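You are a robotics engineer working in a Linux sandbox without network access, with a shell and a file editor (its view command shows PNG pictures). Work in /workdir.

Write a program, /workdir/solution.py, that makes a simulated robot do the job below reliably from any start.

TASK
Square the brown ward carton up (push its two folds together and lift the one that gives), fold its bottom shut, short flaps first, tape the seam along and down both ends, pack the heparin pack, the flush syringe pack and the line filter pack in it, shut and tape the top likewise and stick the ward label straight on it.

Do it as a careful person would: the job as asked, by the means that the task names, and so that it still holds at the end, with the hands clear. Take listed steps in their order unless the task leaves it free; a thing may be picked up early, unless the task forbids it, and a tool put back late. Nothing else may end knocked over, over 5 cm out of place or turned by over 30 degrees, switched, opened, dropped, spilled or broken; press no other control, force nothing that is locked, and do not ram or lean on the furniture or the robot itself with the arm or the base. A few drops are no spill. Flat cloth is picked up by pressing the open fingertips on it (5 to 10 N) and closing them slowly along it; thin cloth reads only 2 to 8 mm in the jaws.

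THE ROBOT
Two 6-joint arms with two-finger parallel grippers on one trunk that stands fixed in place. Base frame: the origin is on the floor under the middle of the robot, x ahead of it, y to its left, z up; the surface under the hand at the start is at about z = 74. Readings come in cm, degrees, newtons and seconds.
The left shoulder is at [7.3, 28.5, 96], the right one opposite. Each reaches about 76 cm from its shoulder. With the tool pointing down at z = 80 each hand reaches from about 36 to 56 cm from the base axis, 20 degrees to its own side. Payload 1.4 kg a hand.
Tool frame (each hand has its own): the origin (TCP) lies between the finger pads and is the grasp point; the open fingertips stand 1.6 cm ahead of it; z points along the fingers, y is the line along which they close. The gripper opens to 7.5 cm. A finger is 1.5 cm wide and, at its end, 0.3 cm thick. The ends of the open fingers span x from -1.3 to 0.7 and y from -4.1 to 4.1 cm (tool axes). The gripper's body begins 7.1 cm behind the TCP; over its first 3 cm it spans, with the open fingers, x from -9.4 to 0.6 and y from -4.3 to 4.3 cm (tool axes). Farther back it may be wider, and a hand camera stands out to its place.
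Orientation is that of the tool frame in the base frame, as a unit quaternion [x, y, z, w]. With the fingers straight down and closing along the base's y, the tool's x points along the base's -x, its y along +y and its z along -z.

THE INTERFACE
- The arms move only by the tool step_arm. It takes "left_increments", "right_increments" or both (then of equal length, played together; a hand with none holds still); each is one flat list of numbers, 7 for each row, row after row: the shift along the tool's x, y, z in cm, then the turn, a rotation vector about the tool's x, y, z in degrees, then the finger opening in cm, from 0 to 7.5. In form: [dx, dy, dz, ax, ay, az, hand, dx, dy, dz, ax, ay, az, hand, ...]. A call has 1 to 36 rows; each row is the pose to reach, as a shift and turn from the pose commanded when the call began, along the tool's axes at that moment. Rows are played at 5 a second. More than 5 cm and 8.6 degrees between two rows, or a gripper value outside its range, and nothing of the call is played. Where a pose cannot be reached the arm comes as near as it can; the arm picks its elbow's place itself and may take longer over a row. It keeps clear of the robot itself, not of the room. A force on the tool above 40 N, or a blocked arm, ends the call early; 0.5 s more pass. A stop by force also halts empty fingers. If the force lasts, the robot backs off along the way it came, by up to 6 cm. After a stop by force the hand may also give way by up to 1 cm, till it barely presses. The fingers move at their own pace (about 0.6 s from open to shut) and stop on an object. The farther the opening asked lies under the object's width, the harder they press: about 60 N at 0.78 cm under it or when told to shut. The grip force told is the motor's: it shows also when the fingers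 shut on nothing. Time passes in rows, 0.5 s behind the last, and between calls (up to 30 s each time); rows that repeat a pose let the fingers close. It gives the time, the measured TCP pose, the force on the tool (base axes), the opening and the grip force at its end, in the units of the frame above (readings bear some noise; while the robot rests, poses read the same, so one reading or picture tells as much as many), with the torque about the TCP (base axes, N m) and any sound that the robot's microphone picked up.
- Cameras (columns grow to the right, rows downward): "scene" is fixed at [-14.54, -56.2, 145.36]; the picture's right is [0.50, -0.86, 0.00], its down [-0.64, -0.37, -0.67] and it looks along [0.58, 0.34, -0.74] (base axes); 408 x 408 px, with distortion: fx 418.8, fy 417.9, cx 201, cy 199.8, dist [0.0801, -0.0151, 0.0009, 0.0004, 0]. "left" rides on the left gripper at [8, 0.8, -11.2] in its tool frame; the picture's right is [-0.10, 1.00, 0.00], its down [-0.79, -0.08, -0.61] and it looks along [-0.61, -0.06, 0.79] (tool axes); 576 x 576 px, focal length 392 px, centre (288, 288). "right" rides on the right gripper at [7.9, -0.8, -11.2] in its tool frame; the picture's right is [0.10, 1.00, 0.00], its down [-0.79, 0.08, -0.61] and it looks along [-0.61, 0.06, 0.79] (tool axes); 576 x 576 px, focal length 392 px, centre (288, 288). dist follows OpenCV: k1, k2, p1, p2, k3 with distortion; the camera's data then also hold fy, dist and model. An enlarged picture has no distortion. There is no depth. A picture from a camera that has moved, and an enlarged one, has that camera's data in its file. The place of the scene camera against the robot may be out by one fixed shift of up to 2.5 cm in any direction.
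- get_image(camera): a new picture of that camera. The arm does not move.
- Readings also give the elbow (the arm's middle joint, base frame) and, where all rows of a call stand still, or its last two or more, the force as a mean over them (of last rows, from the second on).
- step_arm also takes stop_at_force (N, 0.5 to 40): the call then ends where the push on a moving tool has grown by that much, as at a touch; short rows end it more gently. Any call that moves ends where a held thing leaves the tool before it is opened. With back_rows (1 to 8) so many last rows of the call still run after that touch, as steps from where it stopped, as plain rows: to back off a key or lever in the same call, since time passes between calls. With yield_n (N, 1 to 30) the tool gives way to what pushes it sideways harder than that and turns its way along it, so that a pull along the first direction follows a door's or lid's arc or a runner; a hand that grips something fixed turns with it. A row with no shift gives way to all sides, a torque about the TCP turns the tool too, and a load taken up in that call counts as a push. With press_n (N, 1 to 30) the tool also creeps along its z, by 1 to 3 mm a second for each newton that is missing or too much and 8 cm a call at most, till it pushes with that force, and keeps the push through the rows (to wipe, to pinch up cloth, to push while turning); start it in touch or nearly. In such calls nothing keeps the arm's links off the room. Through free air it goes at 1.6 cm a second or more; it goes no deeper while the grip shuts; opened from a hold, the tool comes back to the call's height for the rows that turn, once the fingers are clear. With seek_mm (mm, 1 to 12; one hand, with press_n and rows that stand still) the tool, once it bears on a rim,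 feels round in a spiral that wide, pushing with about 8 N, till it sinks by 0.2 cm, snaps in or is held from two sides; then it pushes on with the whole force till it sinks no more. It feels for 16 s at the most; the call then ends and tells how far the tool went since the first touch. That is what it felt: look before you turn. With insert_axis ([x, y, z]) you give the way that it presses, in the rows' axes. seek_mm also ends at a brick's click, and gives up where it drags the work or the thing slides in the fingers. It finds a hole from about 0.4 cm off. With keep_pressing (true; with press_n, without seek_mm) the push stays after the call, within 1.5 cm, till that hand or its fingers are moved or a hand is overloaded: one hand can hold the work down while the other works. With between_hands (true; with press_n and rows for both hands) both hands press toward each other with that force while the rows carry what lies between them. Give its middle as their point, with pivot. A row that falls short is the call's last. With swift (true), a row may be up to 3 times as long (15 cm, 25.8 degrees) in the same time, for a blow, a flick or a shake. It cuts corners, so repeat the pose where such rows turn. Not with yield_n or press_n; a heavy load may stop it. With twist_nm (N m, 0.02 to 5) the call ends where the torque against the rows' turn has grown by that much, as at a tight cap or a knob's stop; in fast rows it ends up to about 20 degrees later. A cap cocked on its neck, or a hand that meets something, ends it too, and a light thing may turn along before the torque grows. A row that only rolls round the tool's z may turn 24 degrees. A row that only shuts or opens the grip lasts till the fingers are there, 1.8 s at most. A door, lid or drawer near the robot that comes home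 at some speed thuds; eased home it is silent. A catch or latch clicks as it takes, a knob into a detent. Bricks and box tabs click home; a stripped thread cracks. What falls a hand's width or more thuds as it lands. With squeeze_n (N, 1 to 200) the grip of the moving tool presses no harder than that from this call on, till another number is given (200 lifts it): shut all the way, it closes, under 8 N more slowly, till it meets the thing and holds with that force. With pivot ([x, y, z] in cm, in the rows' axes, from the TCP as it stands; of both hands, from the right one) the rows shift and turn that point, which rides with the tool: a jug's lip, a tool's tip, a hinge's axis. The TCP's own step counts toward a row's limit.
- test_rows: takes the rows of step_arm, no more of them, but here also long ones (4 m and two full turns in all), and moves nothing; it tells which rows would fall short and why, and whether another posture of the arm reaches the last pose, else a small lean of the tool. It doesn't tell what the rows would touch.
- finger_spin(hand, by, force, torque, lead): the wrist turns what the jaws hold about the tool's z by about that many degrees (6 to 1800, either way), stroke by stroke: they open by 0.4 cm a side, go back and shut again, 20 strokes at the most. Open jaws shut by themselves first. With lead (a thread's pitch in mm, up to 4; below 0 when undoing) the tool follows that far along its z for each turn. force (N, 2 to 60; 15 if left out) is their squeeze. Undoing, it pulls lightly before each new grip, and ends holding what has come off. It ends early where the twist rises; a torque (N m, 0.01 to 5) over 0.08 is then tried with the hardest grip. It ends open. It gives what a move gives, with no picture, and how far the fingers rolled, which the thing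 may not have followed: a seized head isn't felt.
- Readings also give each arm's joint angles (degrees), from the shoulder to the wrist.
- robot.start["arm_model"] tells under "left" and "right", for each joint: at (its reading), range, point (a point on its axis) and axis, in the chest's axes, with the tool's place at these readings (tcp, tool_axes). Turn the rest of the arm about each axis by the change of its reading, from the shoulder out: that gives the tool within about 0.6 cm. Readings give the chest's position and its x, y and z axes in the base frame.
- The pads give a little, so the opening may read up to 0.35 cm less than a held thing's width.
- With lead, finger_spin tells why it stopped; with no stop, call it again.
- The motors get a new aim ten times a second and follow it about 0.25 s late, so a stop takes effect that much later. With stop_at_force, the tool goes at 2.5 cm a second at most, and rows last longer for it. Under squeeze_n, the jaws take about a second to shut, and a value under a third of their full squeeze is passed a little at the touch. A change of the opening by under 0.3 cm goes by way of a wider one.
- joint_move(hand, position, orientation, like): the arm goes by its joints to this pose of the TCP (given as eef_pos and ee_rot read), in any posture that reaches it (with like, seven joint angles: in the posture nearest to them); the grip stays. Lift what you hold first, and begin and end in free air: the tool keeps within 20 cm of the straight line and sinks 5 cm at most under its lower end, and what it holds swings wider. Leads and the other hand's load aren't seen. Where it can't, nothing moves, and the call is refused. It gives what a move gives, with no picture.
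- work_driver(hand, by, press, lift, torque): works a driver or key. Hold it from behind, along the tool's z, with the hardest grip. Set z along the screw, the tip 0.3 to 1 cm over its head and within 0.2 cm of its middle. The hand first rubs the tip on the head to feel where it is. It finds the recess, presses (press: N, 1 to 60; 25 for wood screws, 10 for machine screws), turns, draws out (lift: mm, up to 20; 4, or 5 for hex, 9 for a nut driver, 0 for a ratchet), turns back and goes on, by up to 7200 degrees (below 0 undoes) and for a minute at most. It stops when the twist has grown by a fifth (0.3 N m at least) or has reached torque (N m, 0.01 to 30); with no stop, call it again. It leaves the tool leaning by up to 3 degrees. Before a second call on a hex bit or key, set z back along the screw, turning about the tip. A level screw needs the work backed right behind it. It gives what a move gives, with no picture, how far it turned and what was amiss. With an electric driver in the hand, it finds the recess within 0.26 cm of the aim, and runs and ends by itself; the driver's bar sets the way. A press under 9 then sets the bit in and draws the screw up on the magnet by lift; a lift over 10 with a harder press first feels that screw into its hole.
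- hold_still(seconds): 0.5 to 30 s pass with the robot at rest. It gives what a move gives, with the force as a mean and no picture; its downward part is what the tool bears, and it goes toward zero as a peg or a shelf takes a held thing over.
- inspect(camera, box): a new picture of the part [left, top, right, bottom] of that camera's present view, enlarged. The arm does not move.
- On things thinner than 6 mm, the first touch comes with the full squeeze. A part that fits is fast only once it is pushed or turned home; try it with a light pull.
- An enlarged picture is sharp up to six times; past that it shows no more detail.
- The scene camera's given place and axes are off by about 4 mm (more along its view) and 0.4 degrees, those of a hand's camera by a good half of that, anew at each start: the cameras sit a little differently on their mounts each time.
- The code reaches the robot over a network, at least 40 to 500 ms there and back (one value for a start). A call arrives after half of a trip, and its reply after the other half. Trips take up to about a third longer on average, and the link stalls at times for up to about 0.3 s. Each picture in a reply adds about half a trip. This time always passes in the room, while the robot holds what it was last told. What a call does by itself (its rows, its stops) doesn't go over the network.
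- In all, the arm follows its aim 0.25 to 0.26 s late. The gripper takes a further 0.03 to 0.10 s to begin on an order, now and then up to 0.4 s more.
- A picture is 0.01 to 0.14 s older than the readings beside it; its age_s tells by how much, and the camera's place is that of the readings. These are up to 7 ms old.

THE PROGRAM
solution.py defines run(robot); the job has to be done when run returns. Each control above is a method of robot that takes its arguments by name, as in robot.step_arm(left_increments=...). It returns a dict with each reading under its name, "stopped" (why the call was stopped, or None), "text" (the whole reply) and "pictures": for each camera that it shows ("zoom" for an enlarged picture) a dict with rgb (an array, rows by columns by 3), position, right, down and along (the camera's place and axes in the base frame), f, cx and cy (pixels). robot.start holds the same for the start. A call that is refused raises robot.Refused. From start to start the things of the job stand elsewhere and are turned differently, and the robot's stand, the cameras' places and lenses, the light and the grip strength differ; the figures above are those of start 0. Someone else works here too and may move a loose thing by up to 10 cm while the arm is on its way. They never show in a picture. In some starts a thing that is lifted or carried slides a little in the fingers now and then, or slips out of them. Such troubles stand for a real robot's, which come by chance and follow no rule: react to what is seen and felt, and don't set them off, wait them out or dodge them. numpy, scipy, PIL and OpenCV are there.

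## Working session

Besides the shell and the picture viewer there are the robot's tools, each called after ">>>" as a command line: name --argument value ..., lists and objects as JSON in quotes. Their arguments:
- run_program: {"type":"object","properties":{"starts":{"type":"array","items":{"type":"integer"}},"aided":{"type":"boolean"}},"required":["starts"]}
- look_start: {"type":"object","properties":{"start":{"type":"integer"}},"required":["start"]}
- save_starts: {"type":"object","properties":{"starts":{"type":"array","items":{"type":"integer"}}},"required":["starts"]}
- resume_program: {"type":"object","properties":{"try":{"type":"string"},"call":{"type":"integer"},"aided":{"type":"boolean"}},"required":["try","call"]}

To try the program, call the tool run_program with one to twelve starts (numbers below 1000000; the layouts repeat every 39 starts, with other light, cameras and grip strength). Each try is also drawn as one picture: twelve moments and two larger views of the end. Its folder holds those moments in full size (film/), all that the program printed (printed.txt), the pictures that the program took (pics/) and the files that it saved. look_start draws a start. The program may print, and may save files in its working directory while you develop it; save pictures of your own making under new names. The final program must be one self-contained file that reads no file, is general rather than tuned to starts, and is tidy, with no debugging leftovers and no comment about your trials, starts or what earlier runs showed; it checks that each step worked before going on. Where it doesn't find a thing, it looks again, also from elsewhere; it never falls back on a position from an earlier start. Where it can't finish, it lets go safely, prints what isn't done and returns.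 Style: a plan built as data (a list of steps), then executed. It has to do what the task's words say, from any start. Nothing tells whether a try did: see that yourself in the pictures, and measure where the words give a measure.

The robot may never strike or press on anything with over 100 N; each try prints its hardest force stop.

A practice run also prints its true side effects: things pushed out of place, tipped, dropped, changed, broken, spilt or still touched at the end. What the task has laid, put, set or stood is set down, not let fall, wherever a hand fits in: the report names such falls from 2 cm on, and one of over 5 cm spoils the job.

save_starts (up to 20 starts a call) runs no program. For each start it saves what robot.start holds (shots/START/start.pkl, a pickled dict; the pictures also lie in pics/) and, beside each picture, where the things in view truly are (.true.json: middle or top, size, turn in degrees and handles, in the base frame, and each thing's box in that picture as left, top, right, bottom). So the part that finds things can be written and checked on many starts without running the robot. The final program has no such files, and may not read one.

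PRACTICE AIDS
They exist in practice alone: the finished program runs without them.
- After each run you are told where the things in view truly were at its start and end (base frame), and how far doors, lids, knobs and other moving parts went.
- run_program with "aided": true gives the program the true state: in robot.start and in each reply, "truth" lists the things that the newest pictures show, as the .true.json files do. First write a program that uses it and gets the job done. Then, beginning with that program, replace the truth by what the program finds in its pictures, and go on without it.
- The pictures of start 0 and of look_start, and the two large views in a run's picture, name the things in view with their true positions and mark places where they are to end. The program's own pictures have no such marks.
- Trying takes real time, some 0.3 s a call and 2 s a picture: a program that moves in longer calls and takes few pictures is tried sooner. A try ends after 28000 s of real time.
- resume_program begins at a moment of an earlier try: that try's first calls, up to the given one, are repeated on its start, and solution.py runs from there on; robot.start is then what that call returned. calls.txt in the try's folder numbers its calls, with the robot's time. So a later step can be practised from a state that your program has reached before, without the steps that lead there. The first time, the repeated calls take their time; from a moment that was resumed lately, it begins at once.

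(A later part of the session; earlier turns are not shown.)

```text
truly, parts that move: brown ward carton left bottom flap turns from 90 (shut) to 0 (open) degrees: 0 at the start, -45.8 to 150.1 on the way, 89.7 at the end; brown ward carton back bottom flap turns from 90 (shut) to 0 (open) degrees: 0 at the start, 0 to 90.3 on the way, 90 at the end; brown ward carton back wall turns from 90 (shut) to 0 (open) degrees: 178 at the start, 45 to 178 on the way, 90.2 at the end; brown ward carton front bottom flap turns from 90 (shut) to 0 (open) degrees: 0 at the start, 0 to 90.4 on the way, 90 at the end; brown ward carton back top flap turns from 90 (shut) to 0 (open) degrees: 0 at the start, -1 to 90.4 on the way, 90 at the end; brown ward carton left wall turns from 90 (shut) to 0 (open) degrees: 2 at the start, 2 to 135 on the way, 89.8 at the end; brown ward carton front top flap turns from 90 (shut) to 0 (open) degrees: 0 at the start, -1.9 to 90.4 on the way, 90.3 at the end; brown ward carton left top flap turns from 90 (shut) to 0 (open) degrees: 0 at the start, -1.6 to 135.4 on the way, 90 at the end
413 Trouble while trying to pack the flush syringe pack: the carton has left its site
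707 Trouble while trying to tape the top: stopped in row 1 (right hand): the force on the tool passed its limit at 40 N (the readings are from after the s
787 The carton is packed, taped and labelled.

start 124: the program ran to its end; ended at 1737 s after 800 calls; force stops 0; side effects: none; picture: runs/100_start124/film.png
truly, at the start (base frame, cm): brown ward carton middle [30.2, -31.4, 74.2], turned -132.0 degrees; heparin pack middle [60.5, -10.8, 76.1], turned -15.0 degrees; brown ward carton inside top [26.7, -28.2, 81.8], turned -132.0 degrees; flush syringe pack middle [50.9, -22.1, 75.8], turned -130.0 degrees; line filter pack middle [44.8, -9.8, 76.0], turned -125.0 degrees; ward label middle [64.2, -26.0, 81.5], turned -162.0 degrees; brown ward carton front bottom flap middle [23.4, -25.3, 74.2], turned to 0.0 degrees (shut 90.0, open 0.0); brown ward carton left bottom flap middle [26.0, -22.9, 74.8], turned to 0.0 degrees (shut 90.0, open 0.0); brown ward carton left wall middle [32.5, -28.8, 74.8], turned to 2.0 degrees (shut 90.0, open 0.0); brown ward carton back bottom flap middle [13.4, -36.5, 75.1], turned to 0.0 degrees (shut 90.0, open 0.0); brown ward carton back wall middle [20.2, -42.6, 75.1], turned to 178.0 degrees (shut 90.0, open 0.0); brown ward carton left top flap middle [39.1, -34.6, 74.8], turned to 0.0 degrees (shut 90.0, open 0.0); brown ward carton front top flap middle [37.0, -37.5, 74.2], turned to 0.0 degrees (shut 90.0, open 0.0); brown ward carton back top flap middle [27.0, -48.6, 75.1], turned to 0.0 degrees (shut 90.0, open 0.0); red tape gun middle [5.8, -60.4, 76.9], turned -23.0 degrees; carton leaflet middle [47.6, -65.7, 87.3], turned -125.0 degrees
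truly, at the end (base frame, cm): brown ward carton middle [51.7, -18.9, 79.5], turned -57.0 degrees; ward label middle [43.4, -24.2, 85.0], turned -145.0 degrees; red tape gun middle [5.8, -59.7, 76.9], turned -23.0 degrees; brown ward carton back wall middle [38.9, -27.4, 79.5], turned to 90.3 degrees (shut 90.0, open 0.0); brown ward carton back top flap middle [42.1, -25.3, 84.8], turned to 90.3 degrees (shut 90.0, open 0.0); carton leaflet middle [47.6, -65.7, 87.3], turned -125.0 degrees; brown ward carton left wall middle [39.1, -13.8, 79.5], turned to 89.7 degrees (shut 90.0, open 0.0); brown ward carton right top flap middle [49.3, -29.3, 84.4], turned to 90.0 degrees (shut 90.0, open 0.0); brown ward carton left top flap middle [41.3, -17.0, 84.4], turned to 90.0 degrees (shut 90.0, open 0.0); blue band vial middle [-3.3, -78.7, 77.5], turned -165.0 degrees; brown ward carton right wall middle [51.4, -32.5, 79.5], turned to 89.7 degrees (shut 90.0, open 0.0); brown ward carton front top flap middle [48.5, -21.0, 84.8], turned to 90.2 degrees (shut 90.0, open 0.0); green band vial middle [2.2, -84.2, 77.5], turned -125.0 degrees
truly, parts that move: brown ward carton front bottom flap turns from 90 (shut) to 0 (open) degrees: 0 at the start, -0.7 to 90.4 on the way, 90 at the end; brown ward carton left bottom flap turns from 90 (shut) to 0 (open) degrees: 0 at the start, -45.3 to 152.5 on the way, 89.7 at the end; brown ward carton left wall turns from 90 (shut) to 0 (open) degrees: 2 at the start, 2 to 135 on the way, 89.7 at the end; brown ward carton back bottom flap turns from 90 (shut) to 0 (open) degrees: 0 at the start, -1.4 to 90.3 on the way, 90 at the end; brown ward carton back wall turns from 90 (shut) to 0 (open) degrees: 178 at the start, 45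 to 178 on the way, 90.3 at the end; brown ward carton left top flap turns from 90 (shut) to 0 (open) degrees: 0 at the start, -2.2 to 135.4 on the way, 90 at the end; brown ward carton front top flap turns from 90 (shut) to 0 (open) degrees: 0 at the start, -1.6 to 90.4 on the way, 90.2 at the end; brown ward carton back top flap turns from 90 (shut) to 0 (open) degrees: 0 at the start, -1.7 to 90.4 on the way, 90.3 at the end
357 Trouble while trying to pack the heparin pack: the heparin pack could not be taken
397 Trouble while trying to pack the heparin pack: the heparin pack could not be taken
800 The carton is packed, taped and labelled.

start 125: the program ran to its end; ended at 1739 s after 808 calls; force stops 1, the hardest at 44 N; side effects: none; picture: runs/100_start125/film.png
truly, at the start (base frame, cm): brown ward carton middle [32.7, -17.1, 74.2], turned -135.0 degrees; heparin pack middle [41.2, 4.8, 76.1], turned -132.0 degrees; brown ward carton inside top [29.3, -13.8, 81.8], turned -135.0 degrees; flush syringe pack middle [60.5, 5.6, 75.8], turned -21.0 degrees; line filter pack middle [54.0, -22.4, 76.0], turned -11.0 degrees; ward label middle [66.6, -7.2, 81.5], turned -135.0 degrees; brown ward carton back top flap middle [28.5, -34.2, 75.1], turned to 0.0 degrees (shut 90.0, open 0.0); brown ward carton back wall middle [22.1, -27.7, 75.1], turned to 178.0 degrees (shut 90.0, open 0.0); brown ward carton left bottom flap middle [29.0, -8.5, 74.8], turned to 0.0 degrees (shut 90.0, open 0.0); brown ward carton front top flap middle [39.1, -23.6, 74.2], turned to 0.0 degrees (shut 90.0, open 0.0); brown ward carton left top flap middle [41.3, -20.8, 74.8], turned to 0.0 degrees (shut 90.0, open 0.0); brown ward carton front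 bottom flap middle [26.2, -10.7, 74.2], turned to 0.0 degrees (shut 90.0, open 0.0); brown ward carton left wall middle [35.1, -14.6, 74.8], turned to 2.0 degrees (shut 90.0, open 0.0); brown ward carton back bottom flap middle [15.6, -21.3, 75.1], turned to 0.0 degrees (shut 90.0, open 0.0); carton leaflet middle [55.5, -50.6, 87.3], turned -135.0 degrees; red tape gun middle [6.0, -48.6, 76.9], turned -35.0 degrees
truly, at the end (base frame, cm): brown ward carton middle [46.9, -16.5, 79.5], turned -54.0 degrees; ward label middle [43.9, -19.2, 85.0], turned -144.0 degrees; red tape gun middle [5.9, -49.8, 76.9], turned -30.0 degrees; brown ward carton back wall middle [34.4, -25.5, 79.5], turned to 90.3 degrees (shut 90.0, open 0.0); brown ward carton back top flap middle [37.5, -23.3, 84.8], turned to 89.9 degrees (shut 90.0, open 0.0); green band vial middle [2.2, -70.1, 77.5], turned -125.0 degrees; brown ward carton right top flap middle [44.9, -27.0, 84.4], turned to 90.0 degrees (shut 90.0, open 0.0); brown ward carton right wall middle [47.1, -30.1, 79.5], turned to 89.7 degrees (shut 90.0, open 0.0); brown ward carton back bottom flap middle [37.5, -23.3, 74.2], turned to 90.0 degrees (shut 90.0, open 0.0); brown ward carton left top flap middle [36.4, -15.0, 84.4], turned to 90.0 degrees (shut 90.0, open 0.0); brown ward carton front top flap middle [43.8, -18.8, 84.8], turned to 90.3 degrees (shut 90.0, open 0.0); carton leaflet middle [55.5, -50.6, 87.3], turned -135.0 degrees; brown ward carton left wall middle [34.1, -11.9, 79.5], turned to 89.7 degrees (shut 90.0, open 0.0)
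truly, parts that move: brown ward carton back top flap turns from 90 (shut) to 0 (open) degrees: 0 at the start, -1 to 90.5 on the way, 89.9 at the end; brown ward carton back wall turns from 90 (shut) to 0 (open) degrees: 178 at the start, 45 to 178 on the way, 90.3 at the end; brown ward carton left bottom flap turns from 90 (shut) to 0 (open) degrees: 0 at the start, -45.9 to 147.5 on the way, 89.7 at the end; brown ward carton front top flap turns from 90 (shut) to 0 (open) degrees: 0 at the start, -1.5 to 90.5 on the way, 90.3 at the end; brown ward carton left top flap turns from 90 (shut) to 0 (open) degrees: 0 at the start, -1.8 to 135.5 on the way, 90 at the end; brown ward carton front bottom flap turns from 90 (shut) to 0 (open) degrees: 0 at the start, -0.1 to 90.5 on the way, 90 at the end; brown ward carton left wall turns from 90 (shut) to 0 (open) degrees: 2 at the start, 2 to 135 on the way, 89.7 at the end; brown ward carton back bottom flap turns from 90 (shut) to 0 (open) degrees: 0 at the start, -1.5 to 90.4 on the way, 90 at the end
98 Trouble while trying to lay the tape gun ready: stopped in row 4 (right hand): the force on the tool passed its limit at 44 N (the readings are from a
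797 Trouble while trying to put the tape gun back: right hand out of reach, approached as far as the arm can: row 14 (row 14: the arm would meet the robot
808 The carton is packed, taped and labelled.

start 126: the program ran to its end; ended at 1545 s after 686 calls; force stops 0; side effects: none; picture: runs/100_start126/film.png
truly, at the start (base frame, cm): brown ward carton middle [44.1, -23.5, 74.2], turned -120.0 degrees; heparin pack middle [56.6, -9.4, 76.1], turned -34.0 degrees; brown ward carton inside top [40.1, -21.1, 81.8], turned -120.0 degrees; flush syringe pack middle [65.3, -1.5, 75.8], turned -77.0 degrees; line filter pack middle [53.8, -41.0, 76.0], turned 33.0 degrees; ward label middle [77.4, -15.9, 81.5], turned -116.0 degrees; brown ward carton back bottom flap middle [28.7, -31.8, 75.1], turned to 0.0 degrees (shut 90.0, open 0.0); brown ward carton right bottom flap middle [27.2, -35.0, 74.4], turned to -0.0 degrees (shut 90.0, open 0.0); brown ward carton left bottom flap middle [38.4, -16.0, 74.8], turned to 0.0 degrees (shut 90.0, open 0.0); brown ward carton front bottom flap middle [36.2, -18.9, 74.2], turned to 0.0 degrees (shut 90.0, open 0.0); brown ward carton back wall middle [36.5, -36.4, 75.1], turned to 178.0 degrees (shut 90.0, open 0.0); brown ward carton right wall middle [34.8, -39.5, 74.4], turned to 2.0 degrees (shut 90.0, open 0.0); brown ward carton left wall middle [45.9, -20.5, 74.8], turned to 2.0 degrees (shut 90.0, open 0.0); brown ward carton back top flap middle [44.4, -41.0, 75.1], turned to 0.0 degrees (shut 90.0, open 0.0); brown ward carton front top flap middle [52.0, -28.1, 74.2], turned to 0.0 degrees (shut 90.0, open 0.0); brown ward carton left top flap middle [53.4, -24.9, 74.8], turned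 to 0.0 degrees (shut 90.0, open 0.0)
truly, at the end (base frame, cm): brown ward carton middle [48.5, -18.4, 79.5], turned -54.0 degrees; ward label middle [40.6, -24.2, 85.0], turned -145.0 degrees; red tape gun middle [16.7, -57.4, 76.9], turned -50.0 degrees; brown ward carton back wall middle [36.0, -27.4, 79.5], turned to 90.2 degrees (shut 90.0, open 0.0); brown ward carton back top flap middle [39.1, -25.2, 84.8], turned to 90.3 degrees (shut 90.0, open 0.0); yellow band vial middle [1.8, -69.7, 77.5], turned -105.0 degrees; brown ward carton right top flap middle [46.5, -28.9, 84.4], turned to 90.0 degrees (shut 90.0, open 0.0); blue band vial middle [7.3, -75.2, 77.5], turned -165.0 degrees; brown ward carton left top flap middle [37.9, -16.9, 84.4], turned to 90.0 degrees (shut 90.0, open 0.0); green band vial middle [12.8, -80.7, 77.5], turned -125.0 degrees; brown ward carton front top flap middle [45.4, -20.6, 84.8], turned to 90.2 degrees (shut 90.0, open 0.0); brown ward carton left wall middle [35.7, -13.9, 79.5], turned to 89.8 degrees (shut 90.0, open 0.0)
truly, parts that move: brown ward carton back bottom flap turns from 90 (shut) to 0 (open) degrees: 0 at the start, -1.6 to 90.4 on the way, 90 at the end; brown ward carton right bottom flap turns from 90 (shut) to 0 (open) degrees: -0 at the start, -1.6 to 148.4 on the way, 89.7 at the end; brown ward carton left bottom flap turns from 90 (shut) to 0 (open) degrees: 0 at the start, -44.8 to 147.5 on the way, 89.7 at the end; brown ward carton front bottom flap turns from 90 (shut) to 0 (open) degrees: 0 at the start, 0 to 90.4 on the way, 90 at the end; brown ward carton back wall turns from 90 (shut) to 0 (open) degrees: 178 at the start, 45 to 178 on the way, 90.2 at the end; brown ward carton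 right wall turns from 90 (shut) to 0 (open) degrees: 2 at the start, 2 to 135 on the way, 89.8 at the end; brown ward carton left wall turns from 90 (shut) to 0 (open) degrees: 2 at the start, 2 to 135 on the way, 89.8 at the end; brown ward carton back top flap turns from 90 (shut) to 0 (open) degrees: 0 at the start, -0.9 to 90.4 on the way, 90.3 at the end
381 Trouble while trying to pack the line filter pack: stopped in row 5 (right hand): the held thing left the tool; the commanded pose is now the measured
686 The carton is packed, taped and labelled.
```

```bash
cd /workdir && ls src && wc -l src/*.py && cat src/j_tape.py
```

```text
a_geometry.py
b_driver.py
c_room.py
d_vision.py
e_things.py
f_scene.py
g_slide.py
h_square.py
i_fold.py
j_tape.py
j_upright.py
k_turn.py
l_pack.py
m_label.py
n_plan.py
   259 src/a_geometry.py
   182 src/b_driver.py
   164 src/c_room.py
   254 src/d_vision.py
   211 src/e_things.py
   166 src/f_scene.py
    97 src/g_slide.py
   276 src/h_square.py
   159 src/i_fold.py
   310 src/j_tape.py
   176 src/j_upright.py
    82 src/k_turn.py
   122 src/l_pack.py
   181 src/m_label.py
    90 src/n_plan.py
  2729 total


# ---------------------------------------------------------------- the tape gun

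GUN, GUN_WEIGHT, GUN_SAG, HANDLE = 'tape gun', 4.9, 2.0, 2.2
ROLLER, GUN_MIDDLE = np.array([14.15, -5, 2.9]), np.array([2.5, -0.5, 2.9])
# The gun lies nose away, but is worked with the hand the other way round: so it is first turned on the table.
TURNING_GRIPS = [(abs(lean) * 0.02 + abs(x + 7) * 0.1 + (s > 0), Pose([x, -1.75, 2.9], turn(Y * lean) @ axes(-Z, x=X * s)))
                 for x, most in ((-6, -12), (-7.5, 0), (-9, 10)) for lean in (-24, -12, 0, 10) for s in (-1, 1) if lean <= most]
WORKING_GRIP = Pose([-5, -1.75, 2.9], axes(heading(0, -65), x=X))
# The roller's way in the carton's frame: x, z, the nose's tilt, and the push along x and z.
TAPE_APPROACH = [(-11, 11, 76), (-16.5, 9, 86), (-16.5, 3, 90), (-16, -3, 90)]
TAPE_START = [(-14.2, -5.1, 90, 0, 0), (-12.4, -4.8, 90, 3, 1), (-12.4, -4.6, 90, 7, 1), (-12.4, -3.6, 90, 7, 1)]
TAPE_ON = [(-12.4, -2, 90, 6, 1), (-12.4, 0.2, 90, 5, 1), (-12.05, 1.2, 86, 4, -2), (-11.2, 1.6, 82, 2, -5), (-8, 1.6, 70, 2, -7),
           (-4, 1.6, 70, 2, -7), (-0.3, 1.6, 72, 2, -7)]
TAPE_OFF = [(3.5, 1.6, 65, 2, -7), (7, 1.6, 55, 2, -7), (10.5, 1.6, 45, 2, -7), (13.4, 1, 37, 2, 0), (13.1, -1, 33, 0.5, -1.5)]
TAPE_DOWN = [(12.3, -1.3, 33, -4.5, -1.5), (12.3, -2.4, 33, -6, -2), (12.3, -3.5, 33, -6, -2), (12.3, -4.6, 33, -6, -2), (12.3, -4.7, 33, -7, -2)]
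TAPE_CUT = [(13.2, -4.8, 45, 0, 0), (13.5, -4.8, 60, 0, 0), (15.3, -4.8, 75, 0, 0), (18, -5.5, 82, 0, 0), (20.5, -6, 85, 0, 0), (23, -6.5, 85, 0, 0),
            (25, -6.5, 87, 0, 0)]


class Taper(Folder):
    held = dropped = gun_start = None
    strips = ()

    def grip_keys(self, frame, grip):
        return [frame @ grip + Z * 0.4, frame @ grip @ Pose(Z * -7)]

    def hover(self, name, grip, opening):
        """Brings the right hand before a grip and looks at the thing from there. False, if it has been moved."""
        self.arrive('right', self.grip_keys(foot(self.places[name]), grip)[1], opening)
        return self.locate(name, 'right', self.look('right')) < 2.5

    def take(self, name, grip, opening, width, lift, squeeze=200, frame=None):
        """Shuts the right hand on a thing and lifts it a little. False, if it holds nothing of that width."""
        frame = frame or foot(self.places[name])
        goal = frame @ grip
        if max(np.divide(self.command['right'].gap(goal @ Pose(Z * -7)), (3, 20))) > 1:
            self.arrive('right', goal @ Pose(Z * -7), opening)
        self.move('right', goal @ Pose(Z * -3.5), opening=opening, speed=2)
        self.settle('right', tries=1)
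        self.move('right', goal, speed=1.2)
        more = self.grip('right', 0, squeeze) - width
        print('   take', name, round(more, 2))  #dev
        if not -0.7 < more < 0.4 + 3 * abs(grip.R[2, 1]):
            self.grip('right', opening)
            self.move('right', goal @ Pose(Z * -7), speed=2)
            return False
        self.held, self.lying, self.held_width = name, frame, width
        self.hold, self.load['right'] = grip, carried(grip.inverse(), BALLS[name])
        self.sag = GUN_SAG * (name == GUN)
        self.put(name, None)
        self.move('right', goal + lift, speed=1.2)
        self.keep_hold()
        return True

    def holds(self):
        return self.width('right') > self.held_width - 1.3

    def keep_hold(self):
        if not self.holds():
            raise Slip('the %s has slipped from the fingers' % self.held)

    def release(self):
        self.held, self.load['right'], self.sag = None, EMPTY, 0

    def lay(self, name, place, opening):
        goal = foot(place) @ self.hold
        if max(self.command['right'].gap(goal)) > 2:
            self.travel('right', goal + Z * 5)
        self.move('right', goal + Z * 1.2, speed=0.8)
        with suppress(Trouble):
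            self.move('right', goal, speed=0.3, stop_at_force=20)
        self.grip('right', opening)
        self.release()
        self.put(name, place)
        self.move('right', goal @ Pose(Z * -7), speed=2)

    def turning_grip(self, *frames):
        astray = abs(wrap(frames[0].yaw - self.gun_home[2])) > 60
        grips = [(cost, grip) for cost, grip in TURNING_GRIPS if astray or grip.R[0, 0] < 0]

        def poses(grip):
            return [pose for frame in frames for pose in self.grip_keys(frame, grip)[:1 + (frame in (frames[0], frames[-1]))]]

        return self.best('right', grips, poses, opening=5, skip=(GUN, 'table', 'arm'))[1:3]

    def turning_way(self, place):
        """The grip and the frames by which the gun is best swung round to this place, and the room that they leave."""
        fixed, start, best = Obstacles(self.things, (GUN,)), foot(self.places[GUN]), (-99, None, None)
        shift = np.r_[(place - self.places[GUN])[:2], 0]
        for delay, detour in product((1, 2, 0.5), sorted(product(range(-6, 7, 3), range(-6, 10, 3), [0]), key=np.linalg.norm)):
            frames = [Pose(start.p + shift * share + np.multiply(detour, abs(sin(180 * share)) ** 0.5), start.toward(foot(place), share ** delay).R)
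                      for share in np.linspace(0, 1, 9)]
            room = min(fixed.nearest(carried(frame, BALLS[GUN]))[0] for frame in frames) + 1
            if room > best[0]:
                grip, hand_room = self.turning_grip(*frames)
                best = max(best, (min(room, hand_room), grip, frames), key=lambda way: way[0])
            if best[0] > 1.5:
                break
        return best

    def turn_gun(self, place):
        for _ in range(4):
            room, grip, frames = self.turning_way(place)
            if room < -0.5 - 0.3 * self.setbacks:
                raise Trouble('there is no room to turn the tape gun')
            if self.hover(GUN, grip, 5) and self.take(GUN, grip, 5, HANDLE, Z * 0.7):
                self.move('right', *[frame @ grip + Z * 0.7 for frame in frames[1:]], speed=1.5, spin=4)
                self.lay(GUN, place, 5)
                if self.locate(GUN, 'right', self.look('right')) < 2:
                    return
        raise Trouble('the tape gun could not be turned')

    def stage_gun(self):
        """Lays the gun where the working grip can be taken, out of the carton's way."""
        self.shift_until(GUN, lambda frame, slack: self.turning_grip(frame)[1] > 0.4 + 0.8 * slack, force=9)
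        here = self.places[GUN]
        self.gun_start = here if self.gun_start is None else self.gun_start
        fixed, gauge = Obstacles(self.things, (GUN,)), self.gauge('right', 4.5, (GUN, 'table', 'arm'))
        zone, places = self.claim(), []
        for shift in product(range(-10, 17, 2), range(-10, 17, 2), range(-10, 121, 10)):
            place = self.gun_start + shift
            frame = foot(place)
            room = gauge(self.grip_keys(frame, WORKING_GRIP), 0.5)[0]
            if room > 0.5:
                balls = carried(frame, BALLS[GUN])
                room = min(room, fixed.nearest(balls)[0], between(balls, zone) + 1, self.desk.margin(frame.at(HUB)) - 4,
                           Obstacles(TRUNK).nearest(balls + [0, 0, 4, 0])[0], 2)
                places += [(np.hypot(*(place - here)[:2]) * 0.05 + abs(shift[2]) * 0.005 - room, tuple(place))] * int(room > 0.3)
        best = -0.5 - 0.3 * self.setbacks, None
        for _, place in sorted(places)[:40]:
            best = max(best, (self.turning_way(place)[0] if any(place != here) else 2, place), key=lambda pair: pair[0])
            if best[0] > 0:
                break
        if best[1] is None:
            raise Trouble('there is no place to lay the tape gun ready')
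        self.gun_stage = np.array(best[1])
        print('   stage', self.gun_home.round(), self.gun_start.round(), self.gun_stage.round())  #dev
        if any(self.gun_stage != here):
            self.turn_gun(self.gun_stage)

    def return_gun(self):
        self.rest('left')
        self.locate(GUN, 'right')
        if np.linalg.norm((self.places[GUN] - self.gun_start) / (1, 1, 5)) > 2.5:
            self.turn_gun(self.gun_start)
        for _ in range(3):
            if np.hypot(*(self.places[GUN] - self.gun_home)[:2]) < 2.5:
                return
            here = foot(self.places[GUN])
            self.slide(GUN, [here.toward(foot(self.gun_home), share) for share in np.linspace(0, 1, 8)], 9)
        raise Trouble('the tape gun does not slide back to its place')

    def upright(self, x, z, tilt, y=0):
        """The right hand's pose for the roller at this place in the carton's frame."""
        R = np.column_stack([heading(180, -tilt), heading(180, 90 - tilt), Y])
        return self.carton.frame @ placing(np.array([x, y, z]), R, ROLLER) @ self.hold

    def bearing_on(self, pose, force):
        """The command that carries the gun at this pose and presses its roller on with this force."""
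        roller, middle, lift = self.hold.local(ROLLER), self.hold.local(GUN_MIDDLE), Z * GUN_WEIGHT
        return pushing('right', pose, force + lift, roller, cross(pose.R @ (middle - roller), lift) * 0.01)

    def check_gun(self):
        """The left hand looks how the gun lies in the right one, and where that puts it against the carton. True, if it is fit to work."""
        views = self.watch('left', self.carton.frame.at(0, 0, 7), 42, 35, OPEN)
        tool, height = self.pose('right'), self.carton.height

        def hold(values):
            return Pose(self.hold.p + values[:3], turn(values[3:]) @ self.hold.R)

        def gun(values):
            return [('tape', box) for colour, box in parts_of(GUN, tool @ hold(values).inverse()) if colour != 'red']

        cover, spread = Cover(views, ['tape']), np.array([1.2, 0.4, 1, 1.5, 6, 1.5])
        _, start = climb(lambda values: cover.sums(gun(values))[0] - 5 * ((values / spread) ** 2).sum(), np.zeros(6), spread, 3)
        fit = Fit(views, lambda values: gun(values[:6]) + Carton(values[6:], height).parts(), np.r_[np.zeros(6), self.carton.values],
                  np.r_[spread, 0.5, 0.5, 1.5, 1.5, 5, 5, 5, 5], self.calibration, start=np.r_[start, self.carton.values])
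        count, match = agreement(views, gun(fit.values[:6]), self.screens())
        print('   gun in hand', start, fit.values[:6], fit.doubt[:6], count, round(match, 2), (fit.values[6:] - self.carton.values)[:3], gun_miss(self, tool @ hold(fit.values[:6]).inverse(), fit.values[6:]))  #dev
        if count < 15 or match < 0.5 or abs(fit.values[4]) > 14:
            return False
        self.learn(fit)
        self.hold = (tool @ hold(fit.values[:6]).inverse()).inverse() @ self.pose('right')
        self.stand(Carton(fit.values[6:], height))
        return True

    def fetch_gun(self):
        for _ in range(4):
            self.rest('left')
            self.locate(GUN, 'right')
            if self.gauge('right', 4.5, (GUN, 'table'))(self.grip_keys(foot(self.places[GUN]), WORKING_GRIP))[0] < 0.2:
                self.stage_gun()
            if self.take(GUN, WORKING_GRIP, 4.5, HANDLE, Z * 4):
                self.travel('right', self.bearing_on(self.upright(-4, 9.5, 65), ZERO))
                self.keep_hold()
                if self.check_gun():
                    return
                self.lay(GUN, self.gun_stage, 4.5)
        raise Trouble('the tape gun could not be taken')

    def shut_flaps(self):
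        """The open left hand comes down on both long flaps and follows them till they lie flat. Returns its pose there."""
        frame, first = self.carton.frame, 45 if min(self.carton.folds['inner'], self.carton.folds['outer']) < 70 else 90

        def astride(fold):
            pose = frame @ placing(np.array([7, 0, 0.4 + FOLD_RADIUS * cos(fold) + 0.3 * sin(fold)]), pointing(180, 45), TIP)
            return pose, min(OPEN, 2 * (FLAP - FOLD_RADIUS * sin(fold) + 0.3 * cos(fold)))

        self.arrive('left', astride(25)[0] + Z * 2, OPEN)
        steps = [(astride(fold), ramp(fold, first - 10, first + 25)) for fold in (25, *range(30, 91, 4))] + [(astride(90), 1.5 - first / 90)]
        self.play({'left': [(pushing('left', pose, -Z * 20 * share), opening) for (pose, opening), share in steps]})
        peek(self, 'shut', frame.local(self.pose('left').at(TIP)))  #dev
        if abs(frame.local(self.pose('left').at(TIP))[2]) > 1.8:
            raise Trouble('the long flaps do not shut')
        self.stand(self.carton.folded(**dict.fromkeys(WALLS, 90)))
        return astride(90)[0]

    def give_way(self, pose):
        """Leans the left hand off the seam, about its fingertips, as far as the right one needs for this pose."""
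        for _ in range(3):
            if not self.too_close('right', [pose], None):
                return
            left = self.command['left']
            self.move('left', left.turned(self.carton.frame.R[:, 0] * 4, left.at(TIP)), spin=2)

    def roll_to(self, x, z, tilt, push_x, push_z):
        """Leads the roller to a place and takes out how it drifts wherever it does not press. Returns by how much it misses."""
        frame, force, text = self.carton.frame, np.array([push_x, 0, push_z]), ''
        pose = self.bearing_on(self.upright(x + self.drift[0], z + self.drift[2], tilt, self.drift[1]), frame.R @ force)
        with suppress(Trouble):
            if x > 12 and z > -4:
                self.give_way(pose)
            text = self.move('right', pose, speed=0.5, spin=3, rows=3)
        self.keep_hold()
        miss = [x, 0, z] - frame.local(self.pose('right').at(self.hold.local(ROLLER)))
        self.drift += 0.6 * np.clip(miss, -0.8, 0.8) * (abs(force) < 3) * (force.any() or x < 0 or Y)
        self.sounds += re.findall(r'\b(?:rip|snap)\b', text)
        print(f' {x},{z}:', *miss.round(1), *re.findall(r'\b(?:rip|snap)\b', text), end=';')  #dev
        return miss

    def roll(self, way):
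        """Rolls along the way, and returns what the tape sounded like."""
        self.sounds = []
        for step in way:
            miss = self.roll_to(*step)
            if way is TAPE_DOWN and miss[2] < -0.5:
                self.roll_to(13.6, step[1], 29, 0, -1.5)
                self.roll_to(*step)
            if way is TAPE_CUT and 'snap' in self.sounds:
                break
        return self.sounds

    def change_hold(self, astride):
        """The left hand gets out of the gun's way, and holds the carton down beside the seam instead. Returns its pose there."""
        axes, ahead = self.carton.frame.R, [self.upright(*step[:3]) for step in TAPE_OFF + TAPE_DOWN + TAPE_CUT]
        gun = {'gun %d %d' % (i, k): box for i, pose in enumerate(ahead) for k, (_, box) in enumerate(parts_of(GUN, pose @ self.hold.inverse()))}
        for shift in ((1.5, -0.5, 0.7), (5, -1.5, 1.8)):
            with suppress(Trouble):
                self.move('left', astride + axes @ shift, speed=1)
        return self.hold_down('left', [(x, -5.7, 0.6) for x in (3, 6, 0, -3)], axes @ [2, 0, -22], skip=('flap',),
                              other=np.vstack([arm_balls('right', pose, 2) for pose in ahead]), extra=gun)

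    def run_gun(self):
        """Lays one strip from the far wall over the seam to the near wall, and notes whether it took at the start and ran on unbroken."""
        self.move('right', *[self.bearing_on(self.upright(*step), ZERO) for step in TAPE_APPROACH], speed=2, spin=5)
        astride, self.drift = self.shut_flaps(), np.zeros(3)
        start, sounds = self.roll(TAPE_START), self.roll(TAPE_ON)
        peek(self, 'half')  #dev
        holder = self.change_hold(astride)
        sounds += self.roll(TAPE_OFF)
        self.roll(TAPE_DOWN)
        peek(self, 'down')  #dev
        self.roll(TAPE_CUT)
        self.strips += (start[-1:] == ['rip'] and 'snap' not in sounds,)
        self.move('right', self.bearing_on(self.upright(21, -4, 85), ZERO), speed=1)
        self.let_go('left', holder)
        self.move('right', *[self.bearing_on(self.upright(*step), ZERO) for step in ((19, 4, 88, 4), (8, 7, 88, 7))], speed=2)
        self.rest('left')
        self.lay(GUN, self.gun_stage, 4.5)

    def taped(self, views, points):
        """Which of the points on the carton's middle plane show tape: a deeper orange than the card on both sides."""
        frame, marks = self.carton.frame, np.zeros(len(points), bool)
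        for view in views:
            pixels = view.project(frame.at(points[:, None] + np.outer((-5.2, -0.6, 0.6, 5.2), Y)))
            orange = sample(view.orange, pixels)
            marks |= (sample(view.open, pixels).min(axis=1) > 0.9) & (orange[:, 1:3].min(axis=1) - orange[:, ::3].min(axis=1) > 0.25)
        return marks

    def tape_lies(self):
        """Whether the pictures show the flaps shut, and tape all along the seam and well down the near wall."""
        views = self.find_carton(self.carton.folded(inner=50, outer=50), loose=0)
        frame = self.carton.frame
        along = self.taped(views, np.outer(np.arange(-10, 10.1), X) + Z * 0.6)
        views = self.watch('left', frame.at(9, 0, -2), 28, facing=frame.R[:, 0])
        self.stand(Carton(self.fit_carton(views, self.carton, 0).values, self.carton.height))
        down = self.taped(views, X * 11.2 - np.outer(np.arange(0.5, 10, 0.5), Z))
        print('   tape', *(''.join('.#'[int(k)] for k in marks) for marks in (along, down)))  #dev
        return min(self.carton.folds['inner'], self.carton.folds['outer']) > 80 and along.mean() > 0.9 and down[1:6].all()

    def tape(self):
        while not (self.strips and self.tape_lies() and (any(self.strips) or len(self.strips) > 1)):
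            if len(self.strips) > 2:
                raise Trouble('the tape does not lie along the seam and down the ends')
            self.straighten('site')
            self.fetch_gun()
            self.run_gun()
        self.strips = ()
```

```bash
cd /workdir && cat src/n_plan.py && cat src/l_pack.py
```

```text
# ---------------------------------------------------------------- the job

PLAN = [('find the things', 'survey'),
        ('square the carton up', 'square_up'),
        ('lay the tape gun ready', 'stage_gun'),
        ("fold the bottom's short flaps", 'fold_short_flaps', 149),
        ("fold the bottom's long flaps", 'fold_long_flaps', 'site'),
        ('tape the bottom', 'tape'),
        ('turn the carton over', 'turn_over'),
        ('find a place for packing', 'choose_pack_site'),
        *[('pack the ' + name, 'pack', name) for name in PACKS],
        ('set the carton out for folding', 'straighten', 'turn_site'),
        ("fold the top's short flaps", 'fold_short_flaps', 140),
        ("fold the top's long flaps", 'fold_long_flaps', 'turn_site'),
        ('tape the top', 'tape'),
        ('stick the label on', 'stick_label'),
        ('put the tape gun back', 'return_gun'),
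        ('clear the hands', 'rest', 'left', 'right')]


class Job(Labeller):
    def back_off(self, hand):
        """Lets go of what is pinched, and takes a hand out of a tight spot by the freest way."""
        self.sent[hand], self.lag[hand] = self.read(hand), Pose()
        self.take_stock(hand)
        here = self.command[hand]
        if self.opening[hand] == 0 and self.width(hand) > 0.1 and not len(self.load[hand]):
            if not self.carton and here.p[2] > TABLE + 20:
                self.move(hand, here + Z * (TABLE + 19 - here.p[2]), speed=1.5)
            insist(self.grip, hand, min(OPEN, self.width(hand) + 2.2))
            insist(self.move, hand, self.command[hand] @ Pose(Z * -6), speed=1.5)
        for _ in range(5):
            here, gauge = self.command[hand], self.gauge(hand)
            if gauge([here])[0] > 1.2:
                return
            ways = [unit(Z * up - here.R[:, 2] * back) * 4 for up, back in ((1, 0), (1, 1), (0, 1))]
            insist(self.move, hand, here + max(ways, key=lambda way: gauge([here + way / 2])[0] + gauge([here + way])[0]), speed=1.2)

    def free_hands(self):
        """Lays back what is held, or notes where it fell, and brings both hands to rest."""
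        self.load['left'] = EMPTY
        if self.held and not self.holds():
            self.put(self.held, (*(self.pose('right') @ self.hold.inverse()).p[:2], self.lying.yaw))
            self.dropped, self.held = self.held, None
        if not self.held:
            self.release()
        for hand in SIDE:
            self.back_off(hand)
        self.rest('left')
        if self.held:
            self.lay(self.held, self.lying, OPEN)
        self.rest('right')

    def attempt(self, words, step, *arguments):
        """Does one step of the plan; after trouble it frees the hands, looks again and tries anew. True, if it worked."""
        for self.setbacks in range(5):
            try:
                if self.setbacks and self.carton:
                    self.find_carton(loose=12)
                if self.dropped == GUN:
                    self.retrieve_gun()
                    self.dropped = None
                getattr(self, step)(*arguments)
                return True
            except Exception as trouble:
                print('Trouble while trying to %s: %s' % (words, trouble))
                where(trouble)  #dev
            for _ in range(2):
                try:
                    self.free_hands()
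                    break
                except Exception as trouble:
                    print('Trouble while freeing the hands: %s' % trouble)
                    where(trouble)  #dev
        return False


def run(robot):
    job = Job(robot)
    first = begin(job)  #dev
    for k, step in enumerate(PLAN):
        if not first <= k < LAST: continue  #dev
        LOG['step'] = step[1]; t = time.time()  #dev
        if not job.attempt(*step):
            print('Not done: ' + '; '.join(words for words, *_ in PLAN[k:]))
            return
        ended(job, k, t)  #dev
    print('The carton is packed, taped and labelled.')


# ---------------------------------------------------------------- packing

PACK_SQUEEZE = 25
# For each pack: the hand's way down into the carton, and toward which end of the carton the camera stands out. The way is given in
# the carton's frame: x (toward the camera), y, z, the hand's lean toward its camera and toward the robot, and its turn.
BERTHS = {'heparin pack': ([(-0.8, -2, 15.5, 8, 14, 0), (-0.8, -2.4, 1, 8, 14, 0), (-2.5, -3.6, -2.7, 13, 15, 0), (-3, -4.2, -6.1, 13, 15, 0)], -1),
          'flush syringe pack': ([(-0.8, 0, 15.5, 8, 12, 0), (-0.8, 1, 1, 8, 2, 4), (-2.3, 2.7, -2.8, 12, 0, 6), (-2.7, 3, -7.2, 12, 0, 4)], 1),
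          'line filter pack': ([(-0.8, -2, 15.5, 8, 14, 0), (-1, -2.4, 1, 9, 14, 0), (-3.5, -3.6, -2.2, 18, 15, 0), (-3.7, -4.2, -6.3, 18, 15, 0)], 1)}
PACK_GRIPS = [(abs(lean - 12) * 0.02 + abs(cant) * 0.025, (end, lean, cant)) for end in (1, -1) for lean in (4, 12, 20) for cant in (-10, 0, 10)]


def pack_grip(name, end, lean, cant):
    """A grip toward one end of a pack, with the hand leaning toward its camera and canted sideways."""
    length, _, height = PACKS[name][1]
    return Pose([min(length / 2 - 1.2, 7.9 - length / 2) * end, 0, height - 0.7], turn(Z * 90 * (1 - end)) @ turn(X * cant) @ turn(Y * lean) @ axes(-Z, x=X))


class Packer(Carrier):
    def choose_pack_site(self):
        """The carton is drawn in toward the right arm, which can then reach down into it, and the packs find room behind it."""
        fixed = Obstacles({**TRUNK, **self.things}, ('carton',))

        def cost(place):
            body = carried(foot(place), BODY)
            room = min(fixed.nearest(np.vstack([body, carried(foot(place), TURN_ROOM)]))[0], self.desk.margin(body[:, :3]).min() + 2)
            left, right = np.hypot(*(foot(place).at(X * 11) - shoulder('left'))[:2]), np.hypot(*(foot(place).p - shoulder('right'))[:2])
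            return max(0, 1 - room) * 2 + max(0, left - 58) * 0.8 + abs(right - 30.5) * 0.3 + abs(place[2] - 100) * 0.05

        self.pack_site = min((self.turn_site + shift for shift in product(range(-10, 3), range(-8, 5), (-12, -6, 0, 6))), key=cost)
        print('   pack site', self.pack_site, round(cost(self.pack_site), 1))  #dev

    def best_grip(self, name, frame):
        """The best grip on a pack, and the room it leaves; none for which the elbow would have to sink toward the carton."""
        grips = [(cost, choice) for cost, choice in PACK_GRIPS if inverse('right', frame @ pack_grip(name, *choice))[0][1] < 67]
        return self.best('right', grips, lambda choice: self.grip_keys(frame, pack_grip(name, *choice)),
                         opening=OPEN, skip=(name, 'table'), other=self.resting('left'), apart=3, enough=1.5)[1:3]

    def fetch_pack(self, name):
        if name == self.dropped:
            self.locate(name, 'right')
        for _ in range(6):
            self.shift_until(name, lambda frame, slack: self.best_grip(name, frame)[1] > 0.5 + 0.7 * slack)
            self.rest('left')
            (end, lean, cant), _ = self.best_grip(name, foot(self.places[name]))
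            grip = pack_grip(name, end, lean, cant)
            print('   grip', name, self.places[name], end, lean, cant, round(_, 1))  #dev
            lift = foot(self.places[name]).R @ pack_grip(name, end, lean, 0).R[:, 2] * -5
            if self.hover(name, grip, OPEN) and self.take(name, grip, OPEN, PACKS[name][1][1], lift, PACK_SQUEEZE):
                self.hold, self.lying = pack_grip(name, 1, lean, 0), self.lying @ level(0, 0, 0, 90 * (1 - end))
                self.load['right'] = carried(self.hold.inverse(), BALLS[name])
                return
        raise Trouble('the %s could not be taken' % name)

    def way_in(self, name):
        keys, end = BERTHS[name]
        keys = [self.carton.frame @ Pose([x * end, y, z], turn(X * -cant) @ turn(Z * (90 * (1 - end) + yaw)) @ turn(Y * lean) @ axes(-Z, x=X))
                for x, y, z, lean, cant, yaw in keys]
        return keys[:1] + [one.toward(two, (k + 1) / count) for one, two, count in zip(keys, keys[1:], (7, 3, 7)) for k in range(count)]

    def carton_stays(self):
        """The left hand looks whether the carton still stands where it was."""
        fit = self.fit_carton(self.watch('left', self.carton.frame.at(0, 0, -1), 44, 55), self.carton, 2)
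        return fit.count > 40 and fit.match > 0.75 and np.linalg.norm((fit.values - self.carton.values)[:3] / (1, 1, 4)) < 1.3

    def lower(self, name):
        """Takes the pack down into the carton step by step and lets it go there. False, if the hand was held up on the way."""
        way, lag = self.way_in(name), 0
        self.settle('right')
        for k, pose in enumerate(way):
            try:
                self.move('right', pose, speed=0.7)
            except Trouble:
                break
            if k in (7, 10, 17): print(' ', k, self.carton.frame.R.T @ (self.pose('right').p - pose.p), end='')  #dev
            lag, before = self.pose('right').p[2] - pose.p[2], lag
            if lag > 0.9 or lag > before + 0.4 and k > len(way) - 5:
                break
        arrived = not self.holds() or self.pose('right').p[2] < way[-1].p[2] + 1.6
        print(' lowered', k, round(lag, 2), arrived)  #dev
        if arrived:
            insist(self.grip, 'right', PACKS[name][1][1] + 1.2)
            self.release()
        insist(self.move, 'right', self.command['right'] @ Pose(Z * -2.5), *[pose for pose in way[::-1] if pose.p[2] > way[k].p[2] + 2.5], speed=2)
        return arrived

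    def lies_packed(self, name):
        """Whether the carton shows something pale inside, away from the packs that went in before this one."""
        self.travel('right', self.way_in(name)[0])
        view, = self.look('right')
        spots = np.array([(x, y, -6.2) for x in np.arange(-9.5, 10) for y in np.arange(-6, 7)])
        for earlier in list(PACKS)[:list(PACKS).index(name)]:
            keys, end = BERTHS[earlier]
            middle = (keys[-1][0] - pack_grip(earlier, 1, 12, 0).p[0]) * end, keys[-1][1]
            spots = spots[(abs(spots[:, :2] - middle) > np.divide(PACKS[earlier][1][:2], 2) + 1).any(axis=1)]
        pixels = view.project(self.carton.frame.at(spots))[None]
        area = (sample(view.colour['pale'] * view.open, pixels) > 0.5).sum()
        print('   packed', area, {k: (self.carton.frame.local(t['centre']).round(1), round(wrap(t['yaw'] - self.carton.frame.yaw, 180)), t['tilt']) for k, t in LOG['T'].items() if k == name})  #dev
        return area > 15

    def pack(self, name):
        if name == self.dropped and self.lies_packed(name):
            self.put(name, None)
            return
        if self.held != name:
            self.straighten('pack_site')
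            self.fetch_pack(name)
        for just_seen in (False, True, True):
            self.arrive('right', self.way_in(name)[0])
            self.keep_hold()
            if (just_seen or self.carton_stays()) and self.lower(name):
                break
            self.find_carton()
            if np.linalg.norm((self.carton.values[:3] - self.pack_site) / (1, 1, 2)) > 6:
                raise Trouble('the carton has left its site')
        else:
            raise Trouble('the %s does not go down into the carton' % name)
        if not self.lies_packed(name):
            self.put(name, (*self.carton.values[:2], 0))
            self.dropped = name
            raise Trouble('the %s is not to be seen in the carton' % name)
```

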